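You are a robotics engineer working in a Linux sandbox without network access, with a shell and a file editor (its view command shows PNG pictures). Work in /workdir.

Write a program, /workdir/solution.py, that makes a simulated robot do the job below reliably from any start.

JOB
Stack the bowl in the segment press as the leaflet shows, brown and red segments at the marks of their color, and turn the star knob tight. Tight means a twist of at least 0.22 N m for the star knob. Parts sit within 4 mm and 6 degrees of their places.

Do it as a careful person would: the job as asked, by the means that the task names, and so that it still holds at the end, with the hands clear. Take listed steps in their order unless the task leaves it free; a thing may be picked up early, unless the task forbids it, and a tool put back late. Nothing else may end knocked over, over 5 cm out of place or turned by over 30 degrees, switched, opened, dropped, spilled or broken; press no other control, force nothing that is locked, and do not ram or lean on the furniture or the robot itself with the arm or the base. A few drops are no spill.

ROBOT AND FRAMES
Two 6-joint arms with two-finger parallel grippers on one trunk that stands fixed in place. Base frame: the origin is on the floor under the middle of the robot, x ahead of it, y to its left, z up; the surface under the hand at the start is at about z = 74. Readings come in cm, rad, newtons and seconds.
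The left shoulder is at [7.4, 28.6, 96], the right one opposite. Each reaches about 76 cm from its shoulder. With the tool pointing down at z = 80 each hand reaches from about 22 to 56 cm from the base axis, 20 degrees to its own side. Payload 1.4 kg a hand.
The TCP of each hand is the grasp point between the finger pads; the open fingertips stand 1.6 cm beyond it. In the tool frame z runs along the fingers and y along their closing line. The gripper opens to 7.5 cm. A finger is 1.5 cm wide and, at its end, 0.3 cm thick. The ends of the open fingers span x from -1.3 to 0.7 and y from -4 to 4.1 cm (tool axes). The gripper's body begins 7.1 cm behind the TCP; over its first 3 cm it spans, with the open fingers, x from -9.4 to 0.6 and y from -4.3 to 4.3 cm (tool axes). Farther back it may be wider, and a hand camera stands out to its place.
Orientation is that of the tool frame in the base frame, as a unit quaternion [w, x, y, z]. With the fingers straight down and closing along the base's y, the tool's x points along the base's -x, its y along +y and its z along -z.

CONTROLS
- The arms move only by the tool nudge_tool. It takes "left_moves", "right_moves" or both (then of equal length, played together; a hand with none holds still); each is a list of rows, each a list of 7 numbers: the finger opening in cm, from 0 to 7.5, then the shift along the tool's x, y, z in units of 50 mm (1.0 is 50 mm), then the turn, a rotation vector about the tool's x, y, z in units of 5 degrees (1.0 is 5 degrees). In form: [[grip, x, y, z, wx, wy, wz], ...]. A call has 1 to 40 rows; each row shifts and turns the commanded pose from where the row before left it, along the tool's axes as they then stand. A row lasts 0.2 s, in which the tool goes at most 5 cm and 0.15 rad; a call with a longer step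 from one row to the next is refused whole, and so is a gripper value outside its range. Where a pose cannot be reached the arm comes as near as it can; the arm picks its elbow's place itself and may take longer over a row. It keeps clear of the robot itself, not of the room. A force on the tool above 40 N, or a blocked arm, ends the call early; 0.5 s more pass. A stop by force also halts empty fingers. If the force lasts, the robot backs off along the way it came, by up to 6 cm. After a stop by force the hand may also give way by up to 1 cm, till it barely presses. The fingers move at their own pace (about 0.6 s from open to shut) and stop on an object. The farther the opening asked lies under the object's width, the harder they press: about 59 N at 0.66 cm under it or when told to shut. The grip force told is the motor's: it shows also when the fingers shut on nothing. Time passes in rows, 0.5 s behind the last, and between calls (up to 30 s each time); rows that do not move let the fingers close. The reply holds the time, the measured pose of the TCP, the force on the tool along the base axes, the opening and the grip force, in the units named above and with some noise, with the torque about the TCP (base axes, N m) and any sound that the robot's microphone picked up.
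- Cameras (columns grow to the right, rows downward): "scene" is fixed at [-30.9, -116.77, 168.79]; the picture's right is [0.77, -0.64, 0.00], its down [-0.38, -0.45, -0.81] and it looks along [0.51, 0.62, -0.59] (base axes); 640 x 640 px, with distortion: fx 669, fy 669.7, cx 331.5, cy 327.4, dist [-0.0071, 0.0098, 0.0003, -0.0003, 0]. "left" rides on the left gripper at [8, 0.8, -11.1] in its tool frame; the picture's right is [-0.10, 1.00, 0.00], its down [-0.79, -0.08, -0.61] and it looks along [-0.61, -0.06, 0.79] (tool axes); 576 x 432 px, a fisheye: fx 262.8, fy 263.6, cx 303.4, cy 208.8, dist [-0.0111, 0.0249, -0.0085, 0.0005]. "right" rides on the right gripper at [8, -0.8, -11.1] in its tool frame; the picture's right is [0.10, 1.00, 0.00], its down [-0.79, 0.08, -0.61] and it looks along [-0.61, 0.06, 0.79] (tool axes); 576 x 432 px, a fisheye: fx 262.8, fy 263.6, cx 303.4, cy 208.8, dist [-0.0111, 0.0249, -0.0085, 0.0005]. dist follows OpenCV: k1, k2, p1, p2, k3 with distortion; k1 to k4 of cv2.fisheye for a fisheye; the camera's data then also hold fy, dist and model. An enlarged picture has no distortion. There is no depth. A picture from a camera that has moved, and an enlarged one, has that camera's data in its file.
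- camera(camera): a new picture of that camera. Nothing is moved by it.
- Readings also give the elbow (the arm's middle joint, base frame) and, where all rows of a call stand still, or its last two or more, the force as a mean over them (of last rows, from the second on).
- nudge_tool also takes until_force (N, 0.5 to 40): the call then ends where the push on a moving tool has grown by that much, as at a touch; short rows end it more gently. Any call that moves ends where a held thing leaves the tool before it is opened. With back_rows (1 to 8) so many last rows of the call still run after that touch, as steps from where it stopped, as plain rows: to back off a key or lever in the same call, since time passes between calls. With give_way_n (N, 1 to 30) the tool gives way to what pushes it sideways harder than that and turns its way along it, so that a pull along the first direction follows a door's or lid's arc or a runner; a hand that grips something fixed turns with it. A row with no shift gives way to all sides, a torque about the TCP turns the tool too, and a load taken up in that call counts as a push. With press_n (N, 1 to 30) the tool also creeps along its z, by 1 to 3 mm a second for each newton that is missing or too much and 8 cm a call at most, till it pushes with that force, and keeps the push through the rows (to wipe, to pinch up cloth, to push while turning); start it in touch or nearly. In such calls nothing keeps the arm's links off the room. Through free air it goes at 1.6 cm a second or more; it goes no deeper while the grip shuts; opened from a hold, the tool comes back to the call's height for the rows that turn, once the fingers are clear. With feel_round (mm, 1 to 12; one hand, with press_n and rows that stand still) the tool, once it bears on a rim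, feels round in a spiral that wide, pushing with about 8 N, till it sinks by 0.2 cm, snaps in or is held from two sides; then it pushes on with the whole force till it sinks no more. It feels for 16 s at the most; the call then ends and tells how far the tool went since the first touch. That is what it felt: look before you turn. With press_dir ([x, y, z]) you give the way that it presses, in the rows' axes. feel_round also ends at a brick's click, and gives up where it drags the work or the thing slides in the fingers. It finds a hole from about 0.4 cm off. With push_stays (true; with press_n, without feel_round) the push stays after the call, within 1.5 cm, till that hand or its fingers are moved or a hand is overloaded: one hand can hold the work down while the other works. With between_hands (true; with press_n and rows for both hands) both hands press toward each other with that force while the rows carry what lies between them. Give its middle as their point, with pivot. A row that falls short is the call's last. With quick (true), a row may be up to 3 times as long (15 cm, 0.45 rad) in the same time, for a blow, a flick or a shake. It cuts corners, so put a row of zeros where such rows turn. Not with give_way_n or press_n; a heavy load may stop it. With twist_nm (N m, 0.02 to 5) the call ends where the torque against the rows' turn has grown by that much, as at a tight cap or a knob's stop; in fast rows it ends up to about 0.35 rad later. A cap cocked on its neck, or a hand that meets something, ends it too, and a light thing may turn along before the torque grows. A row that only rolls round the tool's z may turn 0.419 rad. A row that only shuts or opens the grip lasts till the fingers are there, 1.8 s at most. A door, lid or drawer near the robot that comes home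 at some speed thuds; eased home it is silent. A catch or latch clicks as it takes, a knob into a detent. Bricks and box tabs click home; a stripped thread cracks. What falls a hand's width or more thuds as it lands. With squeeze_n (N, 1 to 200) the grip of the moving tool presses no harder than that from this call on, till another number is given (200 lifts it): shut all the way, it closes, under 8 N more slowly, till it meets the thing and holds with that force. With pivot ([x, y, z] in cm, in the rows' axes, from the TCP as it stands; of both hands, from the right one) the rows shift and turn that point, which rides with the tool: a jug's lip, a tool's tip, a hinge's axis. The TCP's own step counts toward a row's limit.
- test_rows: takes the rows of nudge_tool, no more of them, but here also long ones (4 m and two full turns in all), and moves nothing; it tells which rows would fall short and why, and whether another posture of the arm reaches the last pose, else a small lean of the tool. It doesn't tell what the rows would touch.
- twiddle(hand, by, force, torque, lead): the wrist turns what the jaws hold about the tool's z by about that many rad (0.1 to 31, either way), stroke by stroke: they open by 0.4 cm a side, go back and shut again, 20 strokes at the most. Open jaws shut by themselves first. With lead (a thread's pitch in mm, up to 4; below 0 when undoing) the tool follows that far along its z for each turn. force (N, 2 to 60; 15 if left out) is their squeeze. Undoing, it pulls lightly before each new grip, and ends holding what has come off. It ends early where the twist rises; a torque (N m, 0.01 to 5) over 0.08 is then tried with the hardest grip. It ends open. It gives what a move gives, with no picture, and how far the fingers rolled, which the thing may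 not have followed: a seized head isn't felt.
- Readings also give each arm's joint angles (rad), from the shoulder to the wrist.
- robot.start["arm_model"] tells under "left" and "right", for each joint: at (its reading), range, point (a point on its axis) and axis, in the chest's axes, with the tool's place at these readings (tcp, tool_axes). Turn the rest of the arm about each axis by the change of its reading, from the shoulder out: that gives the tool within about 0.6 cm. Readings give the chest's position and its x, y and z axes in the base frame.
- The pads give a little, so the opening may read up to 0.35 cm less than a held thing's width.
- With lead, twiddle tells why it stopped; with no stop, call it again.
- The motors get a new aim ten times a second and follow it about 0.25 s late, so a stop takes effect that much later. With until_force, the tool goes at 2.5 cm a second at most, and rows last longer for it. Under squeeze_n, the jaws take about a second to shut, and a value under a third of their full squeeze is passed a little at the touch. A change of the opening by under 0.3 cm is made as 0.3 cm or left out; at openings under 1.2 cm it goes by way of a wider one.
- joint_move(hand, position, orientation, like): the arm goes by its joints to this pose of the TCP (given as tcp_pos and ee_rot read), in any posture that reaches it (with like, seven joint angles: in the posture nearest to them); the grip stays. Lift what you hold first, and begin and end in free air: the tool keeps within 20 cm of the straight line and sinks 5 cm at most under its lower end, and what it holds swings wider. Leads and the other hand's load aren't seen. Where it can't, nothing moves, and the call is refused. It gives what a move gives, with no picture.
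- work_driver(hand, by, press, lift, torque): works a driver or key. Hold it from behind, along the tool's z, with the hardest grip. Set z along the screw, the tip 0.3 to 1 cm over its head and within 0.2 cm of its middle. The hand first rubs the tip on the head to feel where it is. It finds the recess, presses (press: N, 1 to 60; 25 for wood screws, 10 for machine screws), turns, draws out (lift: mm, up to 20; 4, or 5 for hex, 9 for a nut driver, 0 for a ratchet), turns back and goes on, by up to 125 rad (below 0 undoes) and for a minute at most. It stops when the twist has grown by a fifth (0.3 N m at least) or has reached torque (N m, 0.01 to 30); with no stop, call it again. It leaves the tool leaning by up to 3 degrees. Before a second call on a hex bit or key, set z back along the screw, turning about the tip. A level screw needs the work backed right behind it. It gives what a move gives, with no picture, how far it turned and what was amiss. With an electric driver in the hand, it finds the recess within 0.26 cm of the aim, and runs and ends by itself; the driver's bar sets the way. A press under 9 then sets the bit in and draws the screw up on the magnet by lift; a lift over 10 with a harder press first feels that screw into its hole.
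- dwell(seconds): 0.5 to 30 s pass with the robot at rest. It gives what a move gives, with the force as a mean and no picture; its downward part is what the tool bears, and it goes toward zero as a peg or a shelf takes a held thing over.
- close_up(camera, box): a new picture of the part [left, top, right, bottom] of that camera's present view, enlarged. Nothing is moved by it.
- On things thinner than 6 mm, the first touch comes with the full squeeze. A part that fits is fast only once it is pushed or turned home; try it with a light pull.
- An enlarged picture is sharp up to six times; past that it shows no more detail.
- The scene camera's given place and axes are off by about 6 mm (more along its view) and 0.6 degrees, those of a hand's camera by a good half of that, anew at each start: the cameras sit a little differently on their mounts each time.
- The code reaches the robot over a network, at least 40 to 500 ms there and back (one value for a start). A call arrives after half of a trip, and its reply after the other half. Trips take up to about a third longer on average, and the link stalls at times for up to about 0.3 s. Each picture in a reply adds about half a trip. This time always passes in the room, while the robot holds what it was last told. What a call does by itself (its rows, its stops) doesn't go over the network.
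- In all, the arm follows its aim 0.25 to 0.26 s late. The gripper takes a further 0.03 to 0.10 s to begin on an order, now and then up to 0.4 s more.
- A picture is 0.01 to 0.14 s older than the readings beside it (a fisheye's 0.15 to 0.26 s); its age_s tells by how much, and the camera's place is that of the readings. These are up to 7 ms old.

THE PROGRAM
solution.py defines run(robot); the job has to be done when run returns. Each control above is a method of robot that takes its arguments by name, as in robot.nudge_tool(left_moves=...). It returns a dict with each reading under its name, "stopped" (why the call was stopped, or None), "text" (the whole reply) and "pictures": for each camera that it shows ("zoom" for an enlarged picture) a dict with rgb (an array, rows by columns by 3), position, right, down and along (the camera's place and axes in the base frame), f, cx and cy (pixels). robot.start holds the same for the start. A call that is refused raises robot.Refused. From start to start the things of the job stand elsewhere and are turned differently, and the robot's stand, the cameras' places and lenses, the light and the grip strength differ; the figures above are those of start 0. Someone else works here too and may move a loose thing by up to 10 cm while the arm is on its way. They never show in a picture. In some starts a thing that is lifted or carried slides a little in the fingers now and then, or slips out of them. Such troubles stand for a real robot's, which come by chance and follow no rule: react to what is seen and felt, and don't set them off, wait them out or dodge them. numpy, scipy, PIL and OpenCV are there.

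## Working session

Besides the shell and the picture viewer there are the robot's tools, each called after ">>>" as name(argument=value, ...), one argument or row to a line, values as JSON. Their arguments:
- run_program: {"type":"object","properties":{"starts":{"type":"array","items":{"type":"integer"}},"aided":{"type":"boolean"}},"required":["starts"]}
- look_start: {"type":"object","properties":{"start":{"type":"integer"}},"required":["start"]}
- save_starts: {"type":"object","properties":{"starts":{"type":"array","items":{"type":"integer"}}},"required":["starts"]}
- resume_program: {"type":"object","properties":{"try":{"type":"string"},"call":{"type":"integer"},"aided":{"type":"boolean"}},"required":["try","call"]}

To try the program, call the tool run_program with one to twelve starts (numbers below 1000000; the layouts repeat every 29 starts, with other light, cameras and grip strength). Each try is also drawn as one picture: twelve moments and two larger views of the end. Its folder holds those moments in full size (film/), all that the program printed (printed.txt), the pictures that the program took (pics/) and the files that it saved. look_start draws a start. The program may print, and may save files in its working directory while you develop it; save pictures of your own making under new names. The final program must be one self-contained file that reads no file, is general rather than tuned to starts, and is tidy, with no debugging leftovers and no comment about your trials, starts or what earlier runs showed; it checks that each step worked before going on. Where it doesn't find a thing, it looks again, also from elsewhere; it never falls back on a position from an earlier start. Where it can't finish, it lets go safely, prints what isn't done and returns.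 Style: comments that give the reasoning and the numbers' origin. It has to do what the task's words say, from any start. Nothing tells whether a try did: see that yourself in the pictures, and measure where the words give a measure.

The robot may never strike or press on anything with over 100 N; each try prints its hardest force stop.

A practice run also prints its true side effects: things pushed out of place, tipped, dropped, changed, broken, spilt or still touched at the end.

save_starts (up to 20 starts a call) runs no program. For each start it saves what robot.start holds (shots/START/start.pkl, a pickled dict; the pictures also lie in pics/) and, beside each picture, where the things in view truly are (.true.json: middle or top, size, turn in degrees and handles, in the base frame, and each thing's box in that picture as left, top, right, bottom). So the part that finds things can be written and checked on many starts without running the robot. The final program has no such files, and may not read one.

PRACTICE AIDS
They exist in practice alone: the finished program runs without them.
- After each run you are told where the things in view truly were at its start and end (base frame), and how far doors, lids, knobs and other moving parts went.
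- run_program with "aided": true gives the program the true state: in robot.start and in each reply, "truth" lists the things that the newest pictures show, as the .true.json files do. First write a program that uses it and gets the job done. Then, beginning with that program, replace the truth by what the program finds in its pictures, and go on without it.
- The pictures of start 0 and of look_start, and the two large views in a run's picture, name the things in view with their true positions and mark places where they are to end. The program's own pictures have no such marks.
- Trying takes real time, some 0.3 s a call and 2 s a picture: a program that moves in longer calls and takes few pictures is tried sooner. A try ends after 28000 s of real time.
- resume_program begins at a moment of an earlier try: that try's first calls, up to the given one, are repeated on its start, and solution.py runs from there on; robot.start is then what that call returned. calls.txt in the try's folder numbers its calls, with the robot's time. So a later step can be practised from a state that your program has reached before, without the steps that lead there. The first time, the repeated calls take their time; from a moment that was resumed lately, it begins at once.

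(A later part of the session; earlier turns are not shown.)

```bash
cd /workdir/dev; cat src/50_arm.py src/70_sight.py
```

```text
# ---------------------------------------------------------------------------------------------
# One arm: where it truly is, how it is moved, and its camera.
# ---------------------------------------------------------------------------------------------
class Arm:
    """Joint angles come in three sorts: aim is commanded, read is told, joints is what they truly are.

    errors, which the Gauge finds, holds six joint offsets, a shift of the whole arm, and for each joint the
    share of its lag (aim less read) by which its link lags further, unseen by the motor.
    """

    def __init__(self, robot, side):
        self.robot, self.side = robot, side
        self.chain = Chain(robot.start, side)
        self.errors, self.learnt = np.zeros(15), np.zeros((2, 6))
        self.note(robot.start)
        self.aim, self.grip, self.interrupted = self.read.copy(), 7.5, None
        self.lens = robot.start["pictures"][side]
        self.mount = inverse(self.read_pose) @ camera_pose(self.lens)
        self.foot = self.chain.points[0]
        self.grey = np.full(3, 140.0)  # the board's colour as this camera sees it, once that is measured

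    def note(self, reply):
        w, x, y, z = reply[self.side + "_ee_rot"]
        self.read_pose = pose(Rotation.from_quat([x, y, z, w]).as_matrix(), reply[self.side + "_tcp_pos"])
        # The TCP's pose is told more finely than the joint angles are, except with the arm stretched out.
        coarse, fine = np.array(reply[self.side + "_joint angles"])[JOINTS], self.chain.backward(self.read_pose)
        self.read = fine if np.abs(np.nan_to_num(fine) - coarse).max() < 0.004 else coarse
        self.opening, self.squeeze = reply[self.side + "_opening"], reply[self.side + "_gripper_force"]
        self.force = np.array(reply.get(self.side + "_mean force", reply[self.side + "_force"]))
        self.reply = reply

    def joints_at(self, read, aim):
        return read + self.errors[:6] - self.errors[9:] * (aim - read)

    @property
    def joints(self):
        return self.joints_at(self.read, self.aim)

    def tool_at(self, q):
        return shift(self.errors[6:9]) @ self.chain.forward(q)

    def joints_for(self, tools):
        return self.chain.backward(shift(-self.errors[6:9]) @ tools)

    def leeway(self, q):
        return self.chain.leeway(q - self.errors[:6])

    def nearest(self, tool, q):
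        """Joint angles near q that bring the TCP to a pose's place, leaning the tool where it has to."""
        return self.chain.nearest(shift(-self.errors[6:9]) @ tool, q, 0.13)

    @property
    def tool(self):
        return self.tool_at(self.joints)

    def camera_at(self, read, aim):
        return self.tool_at(self.joints_at(read, aim)) @ self.mount

    @property
    def camera(self):
        return self.tool @ self.mount

    def anchor(self, aim=None):
        """Make the commanded pose known: joint_move sets it outright, while rows only add to it."""
        aim = self.aim if aim is None else aim
        T = self.chain.forward(aim)
        x, y, z, w = Rotation.from_matrix(T[:3, :3]).as_quat().tolist()
        self.note(self.robot.joint_move(hand=self.side, position=T[:3, 3].tolist(), orientation=[w, x, y, z],
                                        like=np.insert(aim, 2, 0).tolist()))
        self.aim = aim

    def rows(self, aims, pace):
        """Rows through a chain of aims, at pace times the longest step allowed, easing in and out."""
        aims = np.array([self.aim] + list(aims))
        lengths = [0.0]
        for a, b in zip(aims, aims[1:]):
            steps = np.array([self.chain.jacobian(a + t * (b - a)) @ (b - a) for t in (0, 0.33, 0.67, 1)])
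            lengths.append(lengths[-1] + max(np.linalg.norm(steps[:, :3], axis=1).max() / 5,
                                             np.linalg.norm(steps[:, 3:], axis=1).max() / 0.15, 1e-6))
        whole = lengths[-1] / (0.93 * pace)
        weights = np.r_[0.5, np.ones(int(np.ceil(whole - 1.2))), 0.5, 0.2] if whole > 2 else np.ones(int(whole) + 1)
        rows, T = [], self.chain.forward(self.aim)
        for s in np.cumsum(weights) / weights.sum() * lengths[-1]:
            aim = np.array([np.interp(s, lengths, column) for column in aims.T])
            step = inverse(T) @ self.chain.forward(aim)
            rows.append((aim, np.r_[step[:3, 3] / 5, turn_vector(step[:3, :3]) / (5 * DEG)].tolist()))
            T = self.chain.forward(aim)
        return rows

    def play(self, rows, **options):
        """Send rows in calls of 40 at the most. Returns why the arm was stopped, if it was."""
        for first in range(0, len(rows), 40):
            batch = rows[first:first + 40]
            moves = [[float(self.grip)] + row for _, row in batch]
            self.note(self.robot.nudge_tool(**{self.side + "_moves": moves}, **options))
            self.aim = batch[-1][0]
            stopped = self.interrupted = self.reply["stopped"]
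            if stopped:
                self.anchor(self.read.copy())
                return stopped
        return None

    def lag(self, q, way):
        """The lag that friction leaves after moving that way; the shoulder's grows with the arm's reach."""
        points = self.chain.joint_points(q)
        friction = np.array([7.5, max(0.8 * norm((points[5] - points[1])[:2]) - 4, 6), 18, 19, 16, 14])
        return (friction * way + [0, -4, -2.5, 0, 0, 0]) / 1000 + np.where(way > 0, *self.learnt)

    def aim_for(self, q, ways):
        return q - self.errors[:6] + (1 + self.errors[9:]) * self.lag(q, ways)

    def follow(self, path, pace=0.7, still=2, free=True, **options):
        """Go through a list of true joint angles, leading each joint by its lag.

        After a move through free air, what the lags turned out to be is kept for the next small one.
        """
        aims, last, ways = [], self.joints, np.zeros(6)
        aim = np.clip(self.aim, self.aim_for(last, -np.ones(6)), self.aim_for(last, np.ones(6)))
        for q in path:
            moving = np.abs(q - last) > 0.0008
            ways = np.where(moving, np.sign(q - last), ways)
            aim = np.where(moving, self.aim_for(q, ways), aim)
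            aims.append(np.clip(aim, self.chain.low + 0.003, self.chain.high - 0.003))
            last = np.where(moving, q, last)
        far = np.abs(last - self.joints).max() > 0.25
        stopped = self.play(self.rows(aims, pace) + [(aims[-1], [0.0] * 6)] * still, **options)
        if free and not stopped:
            surprise = self.aim - self.read - self.lag(last, ways)
            self.learnt += 0.7 * surprise * [ways > 0, ways < 0]
            self.learnt = np.clip(self.learnt * (0.4 if far else 1), -0.012, 0.012)
        return stopped

    def glide(self, goal, pace=0.35, **options):
        """Move the tool along a straight line, leaning it where its pose cannot be reached."""
        start, path = self.tool, [self.joints]
        step = gap(start, goal)
        for share in np.linspace(0, 1, int(norm(step[:3]) / 2.5) + 2)[1:]:
            T = nudged(start, share * step)
            q = self.joints_for(T)
            path.append(q if self.leeway(q) > 0.02 else self.nearest(T, path[-1]))
        return self.follow(path[1:], pace, **options)

    def correct(self, goal, weights=(1, 1, 0.4, 4, 4, 4), point=None, pace=0.3, free=True):
        """One small move toward a pose, judged at a point that rides with the tool. Each joint that moves
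        misses by some mrad, the more so if it turns back, so few are moved. Returns whether any was."""
        q, lever = self.joints, np.eye(6)
        if point is not None:
            lever[:3, 3:] = np.cross(point - self.tool[:3, 3], np.eye(3))
        lever *= np.array(weights)[:, None]
        miss, J = lever @ gap(self.tool, goal), lever @ self.chain.jacobian(q)
        options = []
        for chosen in np.ndindex((2,) * 6):
            step = np.linalg.lstsq(J * chosen, miss, rcond=1e-6)[0]
            turning = np.sign(step) != np.sign(self.aim - self.read)
            scatter = np.linalg.norm(J, axis=0) * chosen * np.where(turning, 0.0025, 0.0012)
            if not any(chosen) or self.leeway(q + step) > 0.01:
                options.append((norm(miss - J @ step) ** 2 + norm(scatter) ** 2, chosen, step))
        _, chosen, step = min(options, key=lambda option: option[0])
        if any(chosen):
            self.follow([q + step], pace, free=free)
        return any(chosen)

    def settle(self, goal, within, tries=3):
        for _ in range(tries):
            miss = gap(self.tool, goal)
            if norm(miss * [1, 1, 1, 4, 4, 4]) < within or not self.correct(goal, (1, 1, 1, 4, 4, 4)):
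                break

    def feel(self, way, force, width):
        """Let the robot feel for a hole in a spiral of that width, pressing along a way."""
        self.note(self.robot.nudge_tool(
            **{self.side + "_moves": [[float(self.grip)] + [0.0] * 6] * 3}, press_n=force, feel_round=10 * width,
            press_dir=(way @ self.tool[:3, :3]).tolist()))
        self.anchor(self.read.copy())

    def set_grip(self, opening, **options):
        self.grip = opening
        return self.play([(self.aim, [0.0] * 6)], **options)

    def window(self, low, high):
        """An enlarged picture between two corners, given as slopes off the camera's axis."""
        f, centre, size = self.lens["f"], np.array([self.lens["cx"], self.lens["cy"]]), self.lens["rgb"].shape[1::-1]
        # The enlargement spans the box's corners after undistorting, so the box is found by iteration.
        # The lens is close enough to an ideal fisheye for that.
        box = np.arctan([low, high])
        for _ in range(12):
            corners = np.array([[x, y] for x in box[:, 0] for y in box[:, 1]])
            angles = np.maximum(np.linalg.norm(corners, axis=1, keepdims=True), 1e-6)
            slopes = corners * np.tan(np.minimum(angles, 1.4)) / angles
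            box = box + 0.7 * (np.arctan([low, high]) - np.arctan([slopes.min(0), slopes.max(0)]))
            box = np.clip(box, -centre / f, (size - centre) / f)
        reply = self.robot.close_up(camera=self.side, box=(centre + f * box).ravel().tolist())
        picture = reply["pictures"]["zoom"]
        view = View(picture["rgb"], picture["f"], [picture["cx"], picture["cy"]], self.camera, self.grey)
        view.blind = cv2.dilate(view.silhouette(hand(self.opening, self.side), self.tool, 9), np.ones((7, 7)))
        view.arm, view.readings = self, (self.read, self.aim)
        return view

    def look_round(self):
        """A wide picture of what lies under and round the fingers."""
        return self.window([-0.68, -1.0], [0.68, 0.36])

    def look(self, points, least=0.2):
        """An enlarged picture of some points."""
        local = carry(inverse(self.camera), points)
        slopes = np.clip(local[:, :2] / np.maximum(local[:, 2:], 1), [-1.5, -1.05], [1.5, 0.4])
        middle, half = (slopes.min(0) + slopes.max(0)) / 2, max(np.ptp(slopes, axis=0).max(), least) / 2
        return self.window(middle - half, middle + half)

    def find_mount(self):
        """Find how the camera sits on the hand from the outline of the fingers, which must be empty."""
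        view = self.window([-0.55, -0.55], [0.55, 0.55])
        view.pose, view.blind = self.mount, np.zeros_like(view.blind)
        shape, spread = finger_outline(self.opening), [0.5, 0.3, 0.5, 0.005, 0.005, 0.005]
        fit = max((fit_edges(view, shape, T, spread, 20, prior=np.eye(4))
                   for T in slide_onto_edges(view, shape, np.eye(4), 0.7)), key=lambda fit: fit.match)
        if fit.match > 0.7:
            self.mount = inverse(fit.pose) @ self.mount
        return fit.match > 0.7


class Gauge:
    """A Kalman filter over the errors of both arms and the press's x, y and yaw, fed with views of the press."""

    def __init__(self, arms):
        # Offsets that add up to the stated 2 to 6 degrees; the first joint has by far the most play.
        mean = [0, 0, -0.015, -0.015, 0, 0, -0.6, 0, 0.3, 0.33, 0.04, 0.03, 0.08, 0.08, 0.1]
        spread = [0.015, 0.01, 0.015, 0.04, 0.035, 0.045, 1.2, 0.4, 0.3, 0.1, 0.03, 0.03, 0.06, 0.06, 0.06]
        self.arms, self.state = arms, np.r_[mean, mean, 0, 0, 0]
        self.covariance = np.diag(np.square(np.r_[spread, spread, 1, 1, 1]))
        for number, arm in enumerate(arms):
            arm.errors = self.state[15 * number:15 * number + 15]

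    @property
    def press(self):
        return pose(turn(Z * self.state[32]), [self.state[30], self.state[31], BOARD])

    def forget_press(self, T):
        self.state[30:] = T[0, 3], T[1, 3], yaw_of(T)
        self.covariance[30:], self.covariance[:, 30:] = 0, 0
        self.covariance[30:, 30:] = np.diag([25, 25, 0.1])

    def update(self, arm, view, fit):
        """Take in a fit of the press to a view that the arm has just taken; both move to the new camera pose."""
        seen, first = inverse(view.pose) @ fit.pose, 15 * self.arms.index(arm)
        for may_have_moved in (False, True):
            T = arm.camera @ seen
            lever = np.eye(6)
            lever[:3, 3:] = np.cross(T[:3, 3] - arm.tool[:3, 3], np.eye(3))
            J = lever @ arm.chain.jacobian(arm.joints)
            H = np.zeros((6, 33))
            H[:, first:first + 15] = np.c_[J, np.eye(6)[:, :3], -J * (arm.aim - arm.read)]
            H[[0, 1, 5], [30, 31, 32]] = -1
            # What this model of an arm leaves unexplained is about 0.8 mm and 0.2 degrees at the tool.
            noise = lever @ np.diag([0.08 ** 2] * 3 + [0.0035 ** 2] * 3) @ lever.T
            noise += np.linalg.inv(fit.information + 1e-3 * np.eye(6))
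            miss, weight = gap(T, self.press), np.linalg.inv(H @ self.covariance @ H.T + noise)
            if may_have_moved or miss @ weight @ miss < 60:
                break
            self.forget_press(T)
        if miss @ weight @ miss < 100:
            gain = self.covariance @ H.T @ weight
            self.state += gain @ miss
            self.covariance -= gain @ H @ self.covariance
        view.pose, fit.pose = arm.camera, arm.camera @ seen
# ---------------------------------------------------------------------------------------------
# Keeping track of the press and the parts with the hands' cameras.
# ---------------------------------------------------------------------------------------------
DOWN = np.diag([-1.0, 1, -1])  # fingers straight down, camera toward the robot


class Stuck(Exception):
    """The job cannot go on."""


class Lookout:
    def __init__(self, robot):
        self.arms = [Arm(robot, side) for side in ("left", "right")]
        self.room, self.gauge = Room(self.arms), Gauge(self.arms)
        self.random = np.random.default_rng(0)

    def overhead(self, arm, bearing):
        """Joint angles from which the camera sees a third of the table; bearing counts outward."""
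        bearing *= np.sign(arm.foot[1])
        R = turn(Z * bearing) @ turn(-Y * 12 * DEG) @ DOWN
        return arm.joints_for(pose(R, arm.foot * [1, 1, 0] + polar(16, bearing, 113) - R @ arm.mount[:3, 3]))

    def travel(self, arm, goal, thing=None, grip=None, pace=0.7):
        """Go to joint angles by a clear way, with the other arm parked. Returns whether the arm got there."""
        other = self.arms[1 - self.arms.index(arm)]
        for mover, q in ((other, self.overhead(other, 55 * DEG)), (arm, goal)):
            if mover is arm or np.abs(mover.joints - q).max() > 0.2:
                opening = max(mover.opening, mover.grip) if grip is None else mover.opening
                way = self.room.route(mover, q, opening, *((thing, grip) if mover is arm else ()))
                if way is None or mover.follow(way, pace):
                    return False
        return True

    def vantages(self, arm, point, distance):
        """Joint angles from which the camera sees a point from about that far, the best first."""
        count, random = 3000, self.random
        toward = np.arctan2(*(point - arm.foot)[1::-1])
        sights = np.array([polar(np.sin(slant), way, -np.cos(slant)) for slant, way in zip(
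            random.uniform(0, 62 * DEG, count), toward + random.normal(0, 0.6, count))])
        ranges = distance * random.uniform(0.85, 1.9, count)
        seen = arm.mount[:3, :3] @ unit([0, -0.5, 1])  # the point is to show well clear of the fingers
        tools = np.tile(np.eye(4), (count, 1, 1))
        for T, sight, roll, far in zip(tools, sights, random.uniform(-2, 2, count), ranges):
            R = turn(Z * (toward + roll)) @ DOWN
            T[:3, :3] = turn_onto(R @ seen, sight) @ R
            T[:3, 3] = point - far * sight - T[:3, :3] @ arm.mount[:3, 3]
        joints = arm.joints_for(tools)
        costs = 3 * np.abs(ranges / distance - 1) + 1.5 * (1 + sights[:, 2]) + 0.2 * np.abs(joints[:, 5])
        obstacles = self.room.obstacles()
        for number in np.argsort(np.where(arm.leeway(joints) > 0.12, costs, np.inf)):
            if arm.leeway(joints[number]) > 0.12 and \
                    self.room.clearance(arm, joints[number], 3, obstacles, 3.5, None, 3.5) >= 3.5:
                yield joints[number]

    def visit(self, arm, point, distance, count):
        """Take the arm to several vantages that differ from each other, pausing at each."""
        visited = []
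        for q in self.vantages(arm, point, distance):
            if all(norm((q - old) * [3, 2, 2, 1.5, 2, 1]) > 1.3 for old in visited) and self.travel(arm, q):
                visited.append(q)
                yield
                if len(visited) == count:
                    return

    def tiles(self, arm):
        """Six pictures that cover what the arm can see of the table, each with the readings it was taken at."""
        views = []
        for bearing in (45, 0, -45):
            if self.travel(arm, self.overhead(arm, bearing * DEG), pace=1):
                views += [arm.window([left, -1.0], [left + 1.2, 0.2]) for left in (-1.15, -0.05)]
        return views

    def prepare(self):
        """Raise the hands, find the press, calibrate both arms on it, and map the board."""
        room = self.room
        for arm in self.arms:
            arm.anchor()
            if arm.tool[2, 3] < 98:
                arm.glide(shift(Z * (98 - arm.tool[2, 3])) @ arm.tool, 0.5)
        views = []
        for arm in self.arms:
            arm.set_grip(3.5)
            if self.travel(arm, self.overhead(arm, -20 * DEG)):
                for _ in range(3):
                    if arm.find_mount() or not self.travel(arm, arm.joints + [0.15, 0, 0, 0, 0, 0]):
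                        break
            arm.grip = 0.0  # shut fingers hide the least
            views += self.tiles(arm)
        score, guess = guess_press(views, [42, 0], 55)
        if guess is None:
            raise Stuck("the press was not found")
        room.press = guess
        self.gauge.forget_press(guess)
        for arm in sorted(self.arms, key=lambda arm: norm(arm.foot - guess[:3, 3])):
            if not self.study_press(arm, 4):
                raise Stuck("the press was not recognised from close by")
        for view in views:
            view.pose = view.arm.camera_at(*view.readings)
        room.ground = Ground(views, room.press[:3, 3])
        for arm in self.arms:
            arm.grey[:] = room.ground.grey([view for view in views if view.arm is arm])
        room.ground.trim(views)
        for kind, count in STOCK.items():
            fits = discover(views, kind, room.bodies(), room.ground)[:count]
            room.things += [Thing(kind, fit.pose) for fit in fits]
            room.things += [Thing(kind, None) for _ in range(count - len(fits))]

    def study_press(self, arm, count):
        """Look at the whole press from several sides. Returns whether it was seen."""
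        room, seen = self.room, 0
        for _ in self.visit(arm, room.press[:3, 3] + 3 * Z, 33, count + 3):
            centre = room.press[:3, 3]
            view = arm.look([centre + offset for offset in (15 * X, -15 * X, 15 * Y, -15 * Y, 17 * Z)])
            fit = find_press(view, centre, 8, [(t.kind.solids, t.seat) for t in room.things if t.seat is not None])
            if fit.match > 0.5:
                self.gauge.update(arm, view, fit)
                room.move_press(self.gauge.press)
                seen += 1
            if seen == count:
                break
        return seen > 0

    def see_press(self, arm, view, held=None):
        """The press's pose in a picture taken close over it, or None."""
        room = self.room
        hiders = [t.body for t in room.things if not t.lost and t is not held] + ([held.body] if held else [])
        spread = [0.6, 0.6, 0.6, 0.012, 0.012, 0.03]
        fit = fit_edges(view, PRESS, room.press, spread, 12, hiders)
        if fit.match < 0.6:
            others = [fit_edges(view, PRESS, T, spread, 12, hiders)
                      for T in slide_onto_edges(view, PRESS, room.press, 2, hiders)]
            fit = max([fit] + others, key=lambda fit: fit.match)
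        if fit.match < 0.42 or fit.count < 100:
            return None
        self.gauge.update(arm, view, fit)
        room.move_press(self.gauge.press)
        return fit.pose

    def see_held(self, view, plan, doubt):
        """Take the grip from a picture. The pads square the part, but it may slide and turn between them.

        Close over the press, marks and shadows pass for the part's edges. So a new grip is believed only if it
        fits better by doubt than the known one does.
        """
        arm, kind = plan.arm, plan.thing.kind
        guess, R = arm.tool @ inverse(plan.grip), arm.tool[:3, :3]
        lever = guess[:3, 3] - carry(arm.tool, Z * (TIP - 0.6))
        mix = np.block([[R, np.cross(R.T, lever).T], [np.zeros((3, 3)), R]])
        square = 0.15 if plan.pinch.cost >= 6 else 0.04
        spread = mix @ np.diag(np.square([0.4, 0.15, 0.4, square, 0.2, square])) @ mix.T
        # The fingers hide only what lies behind them, and the part is partly before them.
        fingers = [(Solids(finger_solids(arm.opening + 0.1)), arm.tool)]
        view.blind, blind = np.zeros_like(view.blind), view.blind
        best = kept = fit_edges(view, kind.shape, guess, [0.015] * 3 + [0.004] * 3, 3, fingers)
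        if kept.match + doubt < 0.85:
            best = fit_edges(view, kind.shape, guess, spread, 12, fingers)
        if max(best.match, kept.match + doubt) < 0.65:
            tilted = [nudged(guess, mix @ [0, 0, 0, 0, angle, 0]) for angle in (-0.5, -0.25, 0, 0.25, 0.5)]
            starts = [T for start in tilted for T in slide_onto_edges(view, kind.shape, start, 1.2, fingers, 2)]
            others = [fit_edges(view, kind.shape, T, spread, 12, fingers) for T in starts]
            best = max([best] + others, key=lambda other: other.match + 0.04 * (other is best))
        view.blind = blind
        if best.match <= max(kept.match + doubt, 0.35):
            best, kept.pose = kept, guess
        plan.thing.pose = kind.like(best.pose, guess)
        plan.grip = inverse(plan.thing.pose) @ arm.tool
        return best

    def sits(self, arm, view, thing, seat):
        """How well a view shows a part in its seat, within the seat's own play of about 1 mm."""
        kind, press = thing.kind, self.see_press(arm, view)
        press = self.room.press if press is None else press
        T, others = kind.like(press @ seat.pose, thing.pose), self.room.bodies(thing)
        spread = [0.08, 0.08, 0.03 + 0.1 * (seat.gate > 2.5 or kind in RINGS), 0.01, 0.01, 0.03]
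        fit = fit_edges(view, kind.shape, T, spread, 6, others)
        miss = gap(fit.pose, kind.like(T, fit.pose))
        return fit, miss

    def refit(self, view, thing, careful):
        """Fit a resting thing near its last pose, and failing that in any pose."""
        kind, room, point = thing.kind, self.room, thing.pose[:3, 3]
        fit = search(view, kind, point, 1.8, room.bodies(thing), room.ground, [thing.pose])
        if fit.score < (0.75 if careful else 0.55):
            other = search(view, kind, point, 2.5, room.bodies(thing), room.ground)
            fit = other if other.score > fit.score + 0.03 else fit
        return fit

    def observe(self, arm, view, target=None, held=None):
        """Bring the loose things near the hand up to date, and find those that are not where they were."""
        room = self.room
        near = [t for t in room.things if t.seat is None and not t.lost and t is not held
                and norm(t.pose[:3, 3] - arm.tool[:3, 3]) < 14 + t.kind.radius]
        for thing in sorted(near, key=lambda t: t is not target):
            shape, hiders = thing.kind.shape, in_line(view, thing.pose[:3, 3], thing.kind.radius, room.bodies(thing))
            whole = len(shape.visible(carry(inverse(thing.pose), view.eye))[0])
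            if thing is target or len(Outline(view, shape, thing.pose, hiders, 9999)) > 0.8 * whole:
                fit = self.refit(view, thing, thing is target)
                thing.lost = fit.score < 0.45
                if fit.score > 0.65 or (thing is target and not thing.lost):
                    thing.pose = thing.kind.like(fit.pose, thing.pose)
        self.recover([view])

    def recover(self, views, anywhere=False):
        """Give what the views show besides the known things to the lost ones."""
        for kind in STOCK:
            lost = [t for t in self.room.things if t.lost and t.kind is kind]
            if lost:
                for fit in discover(views, kind, self.room.bodies(), self.room.ground, 0.6, anywhere)[:len(lost)]:
                    thing = min(lost, key=lambda t: np.inf if t.pose is None else norm((t.pose - fit.pose)[:3, 3]))
                    thing.pose, thing.lost = fit.pose, False
                    lost.remove(thing)

    def hunt(self, thing):
        """Look for a lost thing round its last place, then over the whole table."""
        if thing.pose is not None:
            point = np.r_[thing.pose[:2, 3], BOARD]
            arm = min(self.arms, key=lambda arm: norm(arm.foot - point))
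            arm.grip = 0.0
            for _ in self.visit(arm, point, 30, 3):
                view = arm.look([point + polar(15, angle) for angle in POCKETS])
                for anywhere in (False, norm(point - self.room.press[:3, 3]) < 22):
                    self.recover([view], anywhere)
                if not thing.lost:
                    return
        for arm in self.arms:
            arm.grip = 0.0
            views = self.tiles(arm)
            for anywhere in (False, True):
                self.recover(views, anywhere)
            if not thing.lost:
                return
```

>>> run_program(
  starts=[0,2,4,1,5,9],
  aided=true,
)

```text
start 0: the program ran to its end; ended at 999 s after 635 calls; force stops 0; side effects: wj spider is still touched; picture: runs/013_start0/film.png
truly, at the start (base frame, cm): segment press middle [38.7, -20.0, 83.3], turned -90.0 degrees; maple segment middle [31.5, -5.0, 76.6], turned -95.0 degrees; walnut segment middle [31.5, 8.6, 76.6], turned -88.0 degrees; maple segment middle [31.5, 1.8, 76.6], turned -92.0 degrees; padauk segment middle [26.0, 25.8, 75.5], turned -153.0 degrees; maple segment middle [37.7, -5.0, 76.6], turned -89.0 degrees; walnut segment middle [39.1, 9.6, 76.6], turned 113.0 degrees; maple segment middle [37.7, 1.8, 76.6], turned -86.0 degrees; padauk segment middle [36.2, 19.8, 76.6], turned -17.0 degrees; maple segment middle [43.9, -5.0, 76.6], turned -94.0 degrees; walnut segment middle [43.9, 8.6, 76.6], turned -87.0 degrees; maple segment middle [43.9, 1.8, 76.6], turned -91.0 degrees; padauk segment middle [41.8, 17.2, 76.6], turned 99.0 degrees; centering spider middle [53.4, 2.5, 79.0], turned 40.0 degrees; large walnut ring middle [37.3, -40.0, 76.4], turned -90.0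 degrees; middle maple ring middle [45.4, -59.5, 76.4], turned -35.0 degrees
truly, at the end (base frame, cm): segment press middle [42.4, -21.0, 83.3], turned -95.0 degrees; maple segment middle [39.6, -15.1, 79.1], turned 25.0 degrees; walnut segment middle [41.8, -27.6, 79.1], turned 175.0 degrees; maple segment middle [35.8, -20.5, 79.1], turned 85.0 degrees; padauk segment middle [36.4, -23.9, 79.1], turned -65.0 degrees; maple segment middle [49.0, -21.6, 79.1], turned -95.0 degrees; walnut segment middle [37.0, -17.3, 79.1], turned 55.0 degrees; maple segment middle [45.2, -27.0, 79.1], turned -155.0 degrees; padauk segment middle [43.0, -14.4, 79.1], turned -4.0 degrees; maple segment middle [38.6, -26.4, 79.1], turned 145.0 degrees; walnut segment middle [48.4, -18.2, 79.1], turned -65.0 degrees; maple segment middle [46.2, -15.6, 79.1], turned -35.0 degrees; padauk segment middle [47.8, -24.8, 79.1], turned -125.0 degrees; centering spider middle [38.4, -21.1, 96.3], turned -90.0 degrees; large walnut ring middle [37.3, -40.0, 76.4], turned -90.0 degrees; middle maple ring middle [45.4, -59.5, 76.4], turned -35.0 degrees
Not done: dev: wall time

start 2: the program ran to its end; ended at 943 s after 625 calls; force stops 0; side effects: none; picture: runs/013_start2/film.png
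truly, at the start (base frame, cm): segment press middle [38.7, -20.0, 83.3], turned -90.0 degrees; maple segment middle [33.0, -6.1, 76.6], turned 160.0 degrees; walnut segment middle [31.5, 8.6, 76.6], turned -88.0 degrees; maple segment middle [24.7, 2.8, 75.2], turned 73.0 degrees; padauk segment middle [35.8, 22.4, 76.6], turned -99.0 degrees; maple segment middle [37.7, -5.0, 76.6], turned -89.0 degrees; walnut segment middle [37.7, 8.6, 76.6], turned -93.0 degrees; maple segment middle [37.7, 1.8, 76.6], turned -86.0 degrees; padauk segment middle [37.7, 15.4, 76.6], turned -90.0 degrees; maple segment middle [44.6, -2.1, 76.6], turned 71.0 degrees; walnut segment middle [45.1, 13.3, 76.6], turned 38.0 degrees; maple segment middle [43.7, 4.1, 76.6], turned -2.0 degrees; padauk segment middle [42.8, 25.8, 75.2], turned 19.0 degrees; centering spider middle [57.1, 3.9, 79.0], turned -107.0 degrees; large walnut ring middle [31.1, -38.7, 76.4], turned 179.0 degrees; middle maple ring middle [44.6, -58.6, 76.4], turned -165.0 degrees
truly, at the end (base frame, cm): segment press middle [38.7, -20.0, 83.3], turned -90.0 degrees; maple segment middle [32.1, -20.0, 79.1], turned 90.0 degrees; walnut segment middle [38.7, -26.6, 79.1], turned -180.0 degrees; maple segment middle [35.4, -25.7, 79.1], turned -30.0 degrees; padauk segment middle [38.7, -13.4, 79.1], turned 0.0 degrees; maple segment middle [42.0, -25.7, 79.1], turned -150.0 degrees; walnut segment middle [44.4, -16.6, 79.1], turned -60.0 degrees; maple segment middle [45.3, -20.0, 79.1], turned -89.0 degrees; padauk segment middle [32.9, -23.3, 79.1], turned 120.0 degrees; maple segment middle [35.4, -14.3, 79.1], turned 30.0 degrees; walnut segment middle [32.9, -16.7, 79.1], turned 60.0 degrees; maple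 segment middle [42.0, -14.3, 79.1], turned -30.0 degrees; padauk segment middle [44.4, -23.3, 79.1], turned -120.0 degrees; centering spider middle [37.8, -19.4, 82.1], turned 147.0 degrees; large walnut ring middle [38.9, -20.0, 81.1], turned -60.0 degrees; middle maple ring middle [44.6, -58.6, 76.4], turned -165.0 degrees
Not done: dev: wall time

start 4: the program ran to its end; ended at 1048 s after 538 calls; force stops 0; side effects: wj segment is still touched; picture: runs/013_start4/film.png
truly, at the start (base frame, cm): segment press middle [38.7, -20.0, 83.3], turned -90.0 degrees; maple segment middle [31.5, -5.0, 76.6], turned -95.0 degrees; walnut segment middle [31.8, 10.2, 76.6], turned -91.0 degrees; maple segment middle [29.8, 0.3, 76.6], turned 38.0 degrees; padauk segment middle [25.8, 16.0, 75.2], turned 92.0 degrees; maple segment middle [37.7, -5.0, 76.6], turned -89.0 degrees; walnut segment middle [37.2, 10.0, 76.6], turned 44.0 degrees; maple segment middle [37.7, 1.8, 76.6], turned -86.0 degrees; padauk segment middle [35.6, 15.3, 76.6], turned 90.0 degrees; maple segment middle [43.9, -5.0, 76.6], turned -94.0 degrees; walnut segment middle [43.7, 10.9, 76.6], turned -95.0 degrees; maple segment middle [43.9, 1.8, 76.6], turned -91.0 degrees; padauk segment middle [45.1, 16.6, 76.6], turned -175.0 degrees; centering spider middle [61.3, -3.2, 79.0], turned -107.0 degrees; large walnut ring middle [37.3, -40.0, 76.4], turned -90.0 degrees; middle maple ring middle [45.0, -55.5, 76.4], turned -90.0 degrees
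truly, at the end (base frame, cm): segment press middle [38.7, -20.0, 83.3], turned -90.0 degrees; maple segment middle [32.1, -20.0, 79.1], turned 90.0 degrees; walnut segment middle [38.6, -26.6, 79.1], turned -180.0 degrees; maple segment middle [35.3, -14.3, 79.1], turned 30.0 degrees; padauk segment middle [44.4, -23.3, 79.1], turned 60.0 degrees; maple segment middle [42.0, -25.8, 79.1], turned -150.0 degrees; walnut segment middle [32.9, -16.7, 79.1], turned 60.0 degrees; maple segment middle [35.4, -25.7, 79.1], turned 149.0 degrees; padauk segment middle [38.7, -13.4, 79.1], turned 0.0 degrees; maple segment middle [45.3, -20.0, 79.1], turned -91.0 degrees; walnut segment middle [44.4, -16.7, 79.1], turned -61.0 degrees; maple segment middle [41.7, -14.3, 81.1], turned -30.0 degrees; padauk segment middle [33.0, -23.4, 79.1], turned 120.0 degrees; centering spider middle [61.3, -3.2, 79.0], turned -107.0 degrees; large walnut ring middle [37.3, -40.0, 76.4], turned -90.0 degrees; middle maple ring middle [45.0, -55.5, 76.4], turned -90.0 degrees
Not done: dev: wall time

start 1: the program ran to its end; ended at 610 s after 323 calls; force stops 0; side effects: wj knob is still touched; picture: runs/013_start1/film.png
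truly, at the start (base frame, cm): segment press middle [38.7, -20.0, 83.3], turned -90.0 degrees; maple segment middle [25.6, -4.8, 75.5], turned -109.0 degrees; walnut segment middle [29.8, 9.7, 76.6], turned 45.0 degrees; maple segment middle [31.5, -0.1, 76.6], turned -91.0 degrees; padauk segment middle [30.0, 15.6, 76.6], turned 150.0 degrees; maple segment middle [37.7, -5.0, 76.6], turned -89.0 degrees; walnut segment middle [35.8, 10.0, 76.6], turned -97.0 degrees; maple segment middle [36.8, 2.9, 76.6], turned 57.0 degrees; padauk segment middle [37.8, 22.7, 76.6], turned -34.0 degrees; maple segment middle [42.9, -7.0, 76.6], turned -34.0 degrees; walnut segment middle [43.9, 8.6, 76.6], turned -87.0 degrees; maple segment middle [42.7, 1.7, 76.6], turned -79.0 degrees; padauk segment middle [43.9, 15.4, 76.6], turned -95.0 degrees; centering spider middle [53.7, 3.4, 79.0], turned 149.0 degrees; large walnut ring middle [37.3, -40.0, 76.4], turned -90.0 degrees; middle maple ring middle [43.5, -62.5, 76.4], turned -2.0 degrees
truly, at the end (base frame, cm): segment press middle [38.2, -20.1, 83.3], turned -90.0 degrees; maple segment middle [25.6, -4.8, 75.5], turned -109.0 degrees; walnut segment middle [29.8, 9.7, 76.6], turned 45.0 degrees; maple segment middle [31.5, -0.1, 76.6], turned -91.0 degrees; padauk segment middle [30.0, 15.6, 76.6], turned 150.0 degrees; maple segment middle [37.7, -5.0, 76.6], turned -89.0 degrees; walnut segment middle [35.8, 10.0, 76.6], turned -97.0 degrees; maple segment middle [36.8, 2.9, 76.6], turned 58.0 degrees; padauk segment middle [37.8, 22.7, 76.6], turned -34.0 degrees; maple segment middle [42.9, -7.0, 76.6], turned -33.0 degrees; walnut segment middle [43.9, 8.6, 76.6], turned -87.0 degrees; maple segment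 middle [42.7, 1.7, 76.6], turned -79.0 degrees; padauk segment middle [43.9, 15.4, 76.6], turned -95.0 degrees; centering spider middle [37.2, -19.5, 82.1], turned 150.0 degrees; large walnut ring middle [37.3, -40.0, 76.4], turned -90.0 degrees; middle maple ring middle [43.5, -62.5, 76.4], turned -2.0 degrees
Not done: dev: wall time

start 5: the program ran to its end; ended at 645 s after 318 calls; force stops 0; side effects: wj knob is still touched; picture: runs/013_start5/film.png
truly, at the start (base frame, cm): segment press middle [36.3, -21.6, 83.3], turned -92.0 degrees; maple segment middle [29.6, -6.4, 76.6], turned -97.0 degrees; walnut segment middle [28.7, 8.1, 76.6], turned 8.0 degrees; maple segment middle [29.8, 0.4, 76.6], turned -94.0 degrees; padauk segment middle [28.3, 16.0, 76.6], turned -160.0 degrees; maple segment middle [35.8, -6.6, 76.6], turned -91.0 degrees; walnut segment middle [36.2, 7.0, 76.6], turned -95.0 degrees; maple segment middle [34.8, -0.7, 76.6], turned -167.0 degrees; padauk segment middle [37.3, 16.0, 76.6], turned 54.0 degrees; maple segment middle [42.0, -6.8, 76.6], turned -96.0 degrees; walnut segment middle [42.4, 6.8, 76.6], turned -89.0 degrees; maple segment middle [40.4, 0.5, 76.6], turned -71.0 degrees; padauk segment middle [43.2, 24.2, 75.2], turned -164.0 degrees; centering spider middle [58.6, -3.5, 79.0], turned -91.0 degrees; large walnut ring middle [34.3, -41.6, 76.4], turned -92.0 degrees; middle maple ring middle [41.5, -57.3, 76.4], turned -92.0 degrees
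truly, at the end (base frame, cm): segment press middle [36.3, -21.7, 83.3], turned -92.0 degrees; maple segment middle [29.6, -6.4, 76.6], turned -97.0 degrees; walnut segment middle [28.8, 8.1, 76.6], turned 8.0 degrees; maple segment middle [29.8, 0.4, 76.6], turned -94.0 degrees; padauk segment middle [28.3, 16.0, 76.6], turned -160.0 degrees; maple segment middle [35.8, -6.6, 76.6], turned -91.0 degrees; walnut segment middle [36.2, 7.0, 76.6], turned -95.0 degrees; maple segment middle [34.8, -0.7, 76.6], turned -167.0 degrees; padauk segment middle [37.3, 16.0, 76.6], turned 54.0 degrees; maple segment middle [42.0, -6.8, 76.6], turned -96.0 degrees; walnut segment middle [42.4, 6.8, 76.6], turned -89.0 degrees; maple segment middle [40.4, 0.5, 76.6], turned -71.0 degrees; padauk segment middle [43.2, 24.2, 75.2], turned -164.0 degrees; centering spider middle [36.3, -22.9, 82.1], turned -93.0 degrees; large walnut ring middle [34.3, -41.6, 76.4], turned -92.0 degrees; middle maple ring middle [41.5, -57.3, 76.4], turned -92.0 degrees
Not done: dev: wall time

start 9: the program ran to its end; ended at 668 s after 300 calls; force stops 0; side effects: none; picture: runs/013_start9/film.png
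truly, at the start (base frame, cm): segment press middle [37.2, 32.6, 83.3], turned -89.0 degrees; maple segment middle [29.6, 47.4, 76.6], turned -94.0 degrees; walnut segment middle [29.3, 61.0, 76.6], turned -87.0 degrees; maple segment middle [29.4, 54.2, 76.6], turned -91.0 degrees; padauk segment middle [31.0, 72.4, 76.6], turned 180.0 degrees; maple segment middle [35.8, 47.5, 76.6], turned -88.0 degrees; walnut segment middle [36.9, 66.3, 76.6], turned 68.0 degrees; maple segment middle [37.3, 58.3, 76.6], turned -93.0 degrees; padauk segment middle [39.7, 73.7, 76.6], turned -3.0 degrees; maple segment middle [42.0, 47.7, 76.6], turned -93.0 degrees; walnut segment middle [41.7, 61.3, 76.6], turned -86.0 degrees; maple segment middle [41.8, 54.5, 76.6], turned -90.0 degrees; padauk segment middle [41.5, 68.1, 76.6], turned -94.0 degrees; centering spider middle [57.2, 59.8, 79.0], turned 7.0 degrees; large walnut ring middle [36.2, 12.5, 76.4], turned -89.0 degrees; middle maple ring middle [44.8, -6.1, 76.4], turned -18.0 degrees
truly, at the end (base frame, cm): segment press middle [37.2, 32.6, 83.3], turned -89.0 degrees; maple segment middle [29.6, 47.4, 76.6], turned -94.0 degrees; walnut segment middle [29.3, 61.0, 76.6], turned -87.0 degrees; maple segment middle [29.4, 54.2, 76.6], turned -91.0 degrees; padauk segment middle [31.0, 72.4, 76.6], turned 180.0 degrees; maple segment middle [35.8, 47.5, 76.6], turned -88.0 degrees; walnut segment middle [37.0, 66.3, 76.6], turned 68.0 degrees; maple segment middle [37.3, 58.3, 76.6], turned -93.0 degrees; padauk segment middle [39.7, 73.7, 76.6], turned -3.0 degrees; maple segment middle [42.0, 47.7, 76.6], turned -93.0 degrees; walnut segment middle [41.7, 61.3, 76.6], turned -86.0 degrees; maple segment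 middle [41.8, 54.5, 76.6], turned -90.0 degrees; padauk segment middle [41.5, 68.1, 76.6], turned -94.0 degrees; centering spider middle [37.2, 31.4, 82.1], turned -87.0 degrees; large walnut ring middle [36.2, 12.5, 76.4], turned -89.0 degrees; middle maple ring middle [44.8, -6.1, 76.4], turned -18.0 degrees
Not done: no way was found to bring a star knob to the press
```

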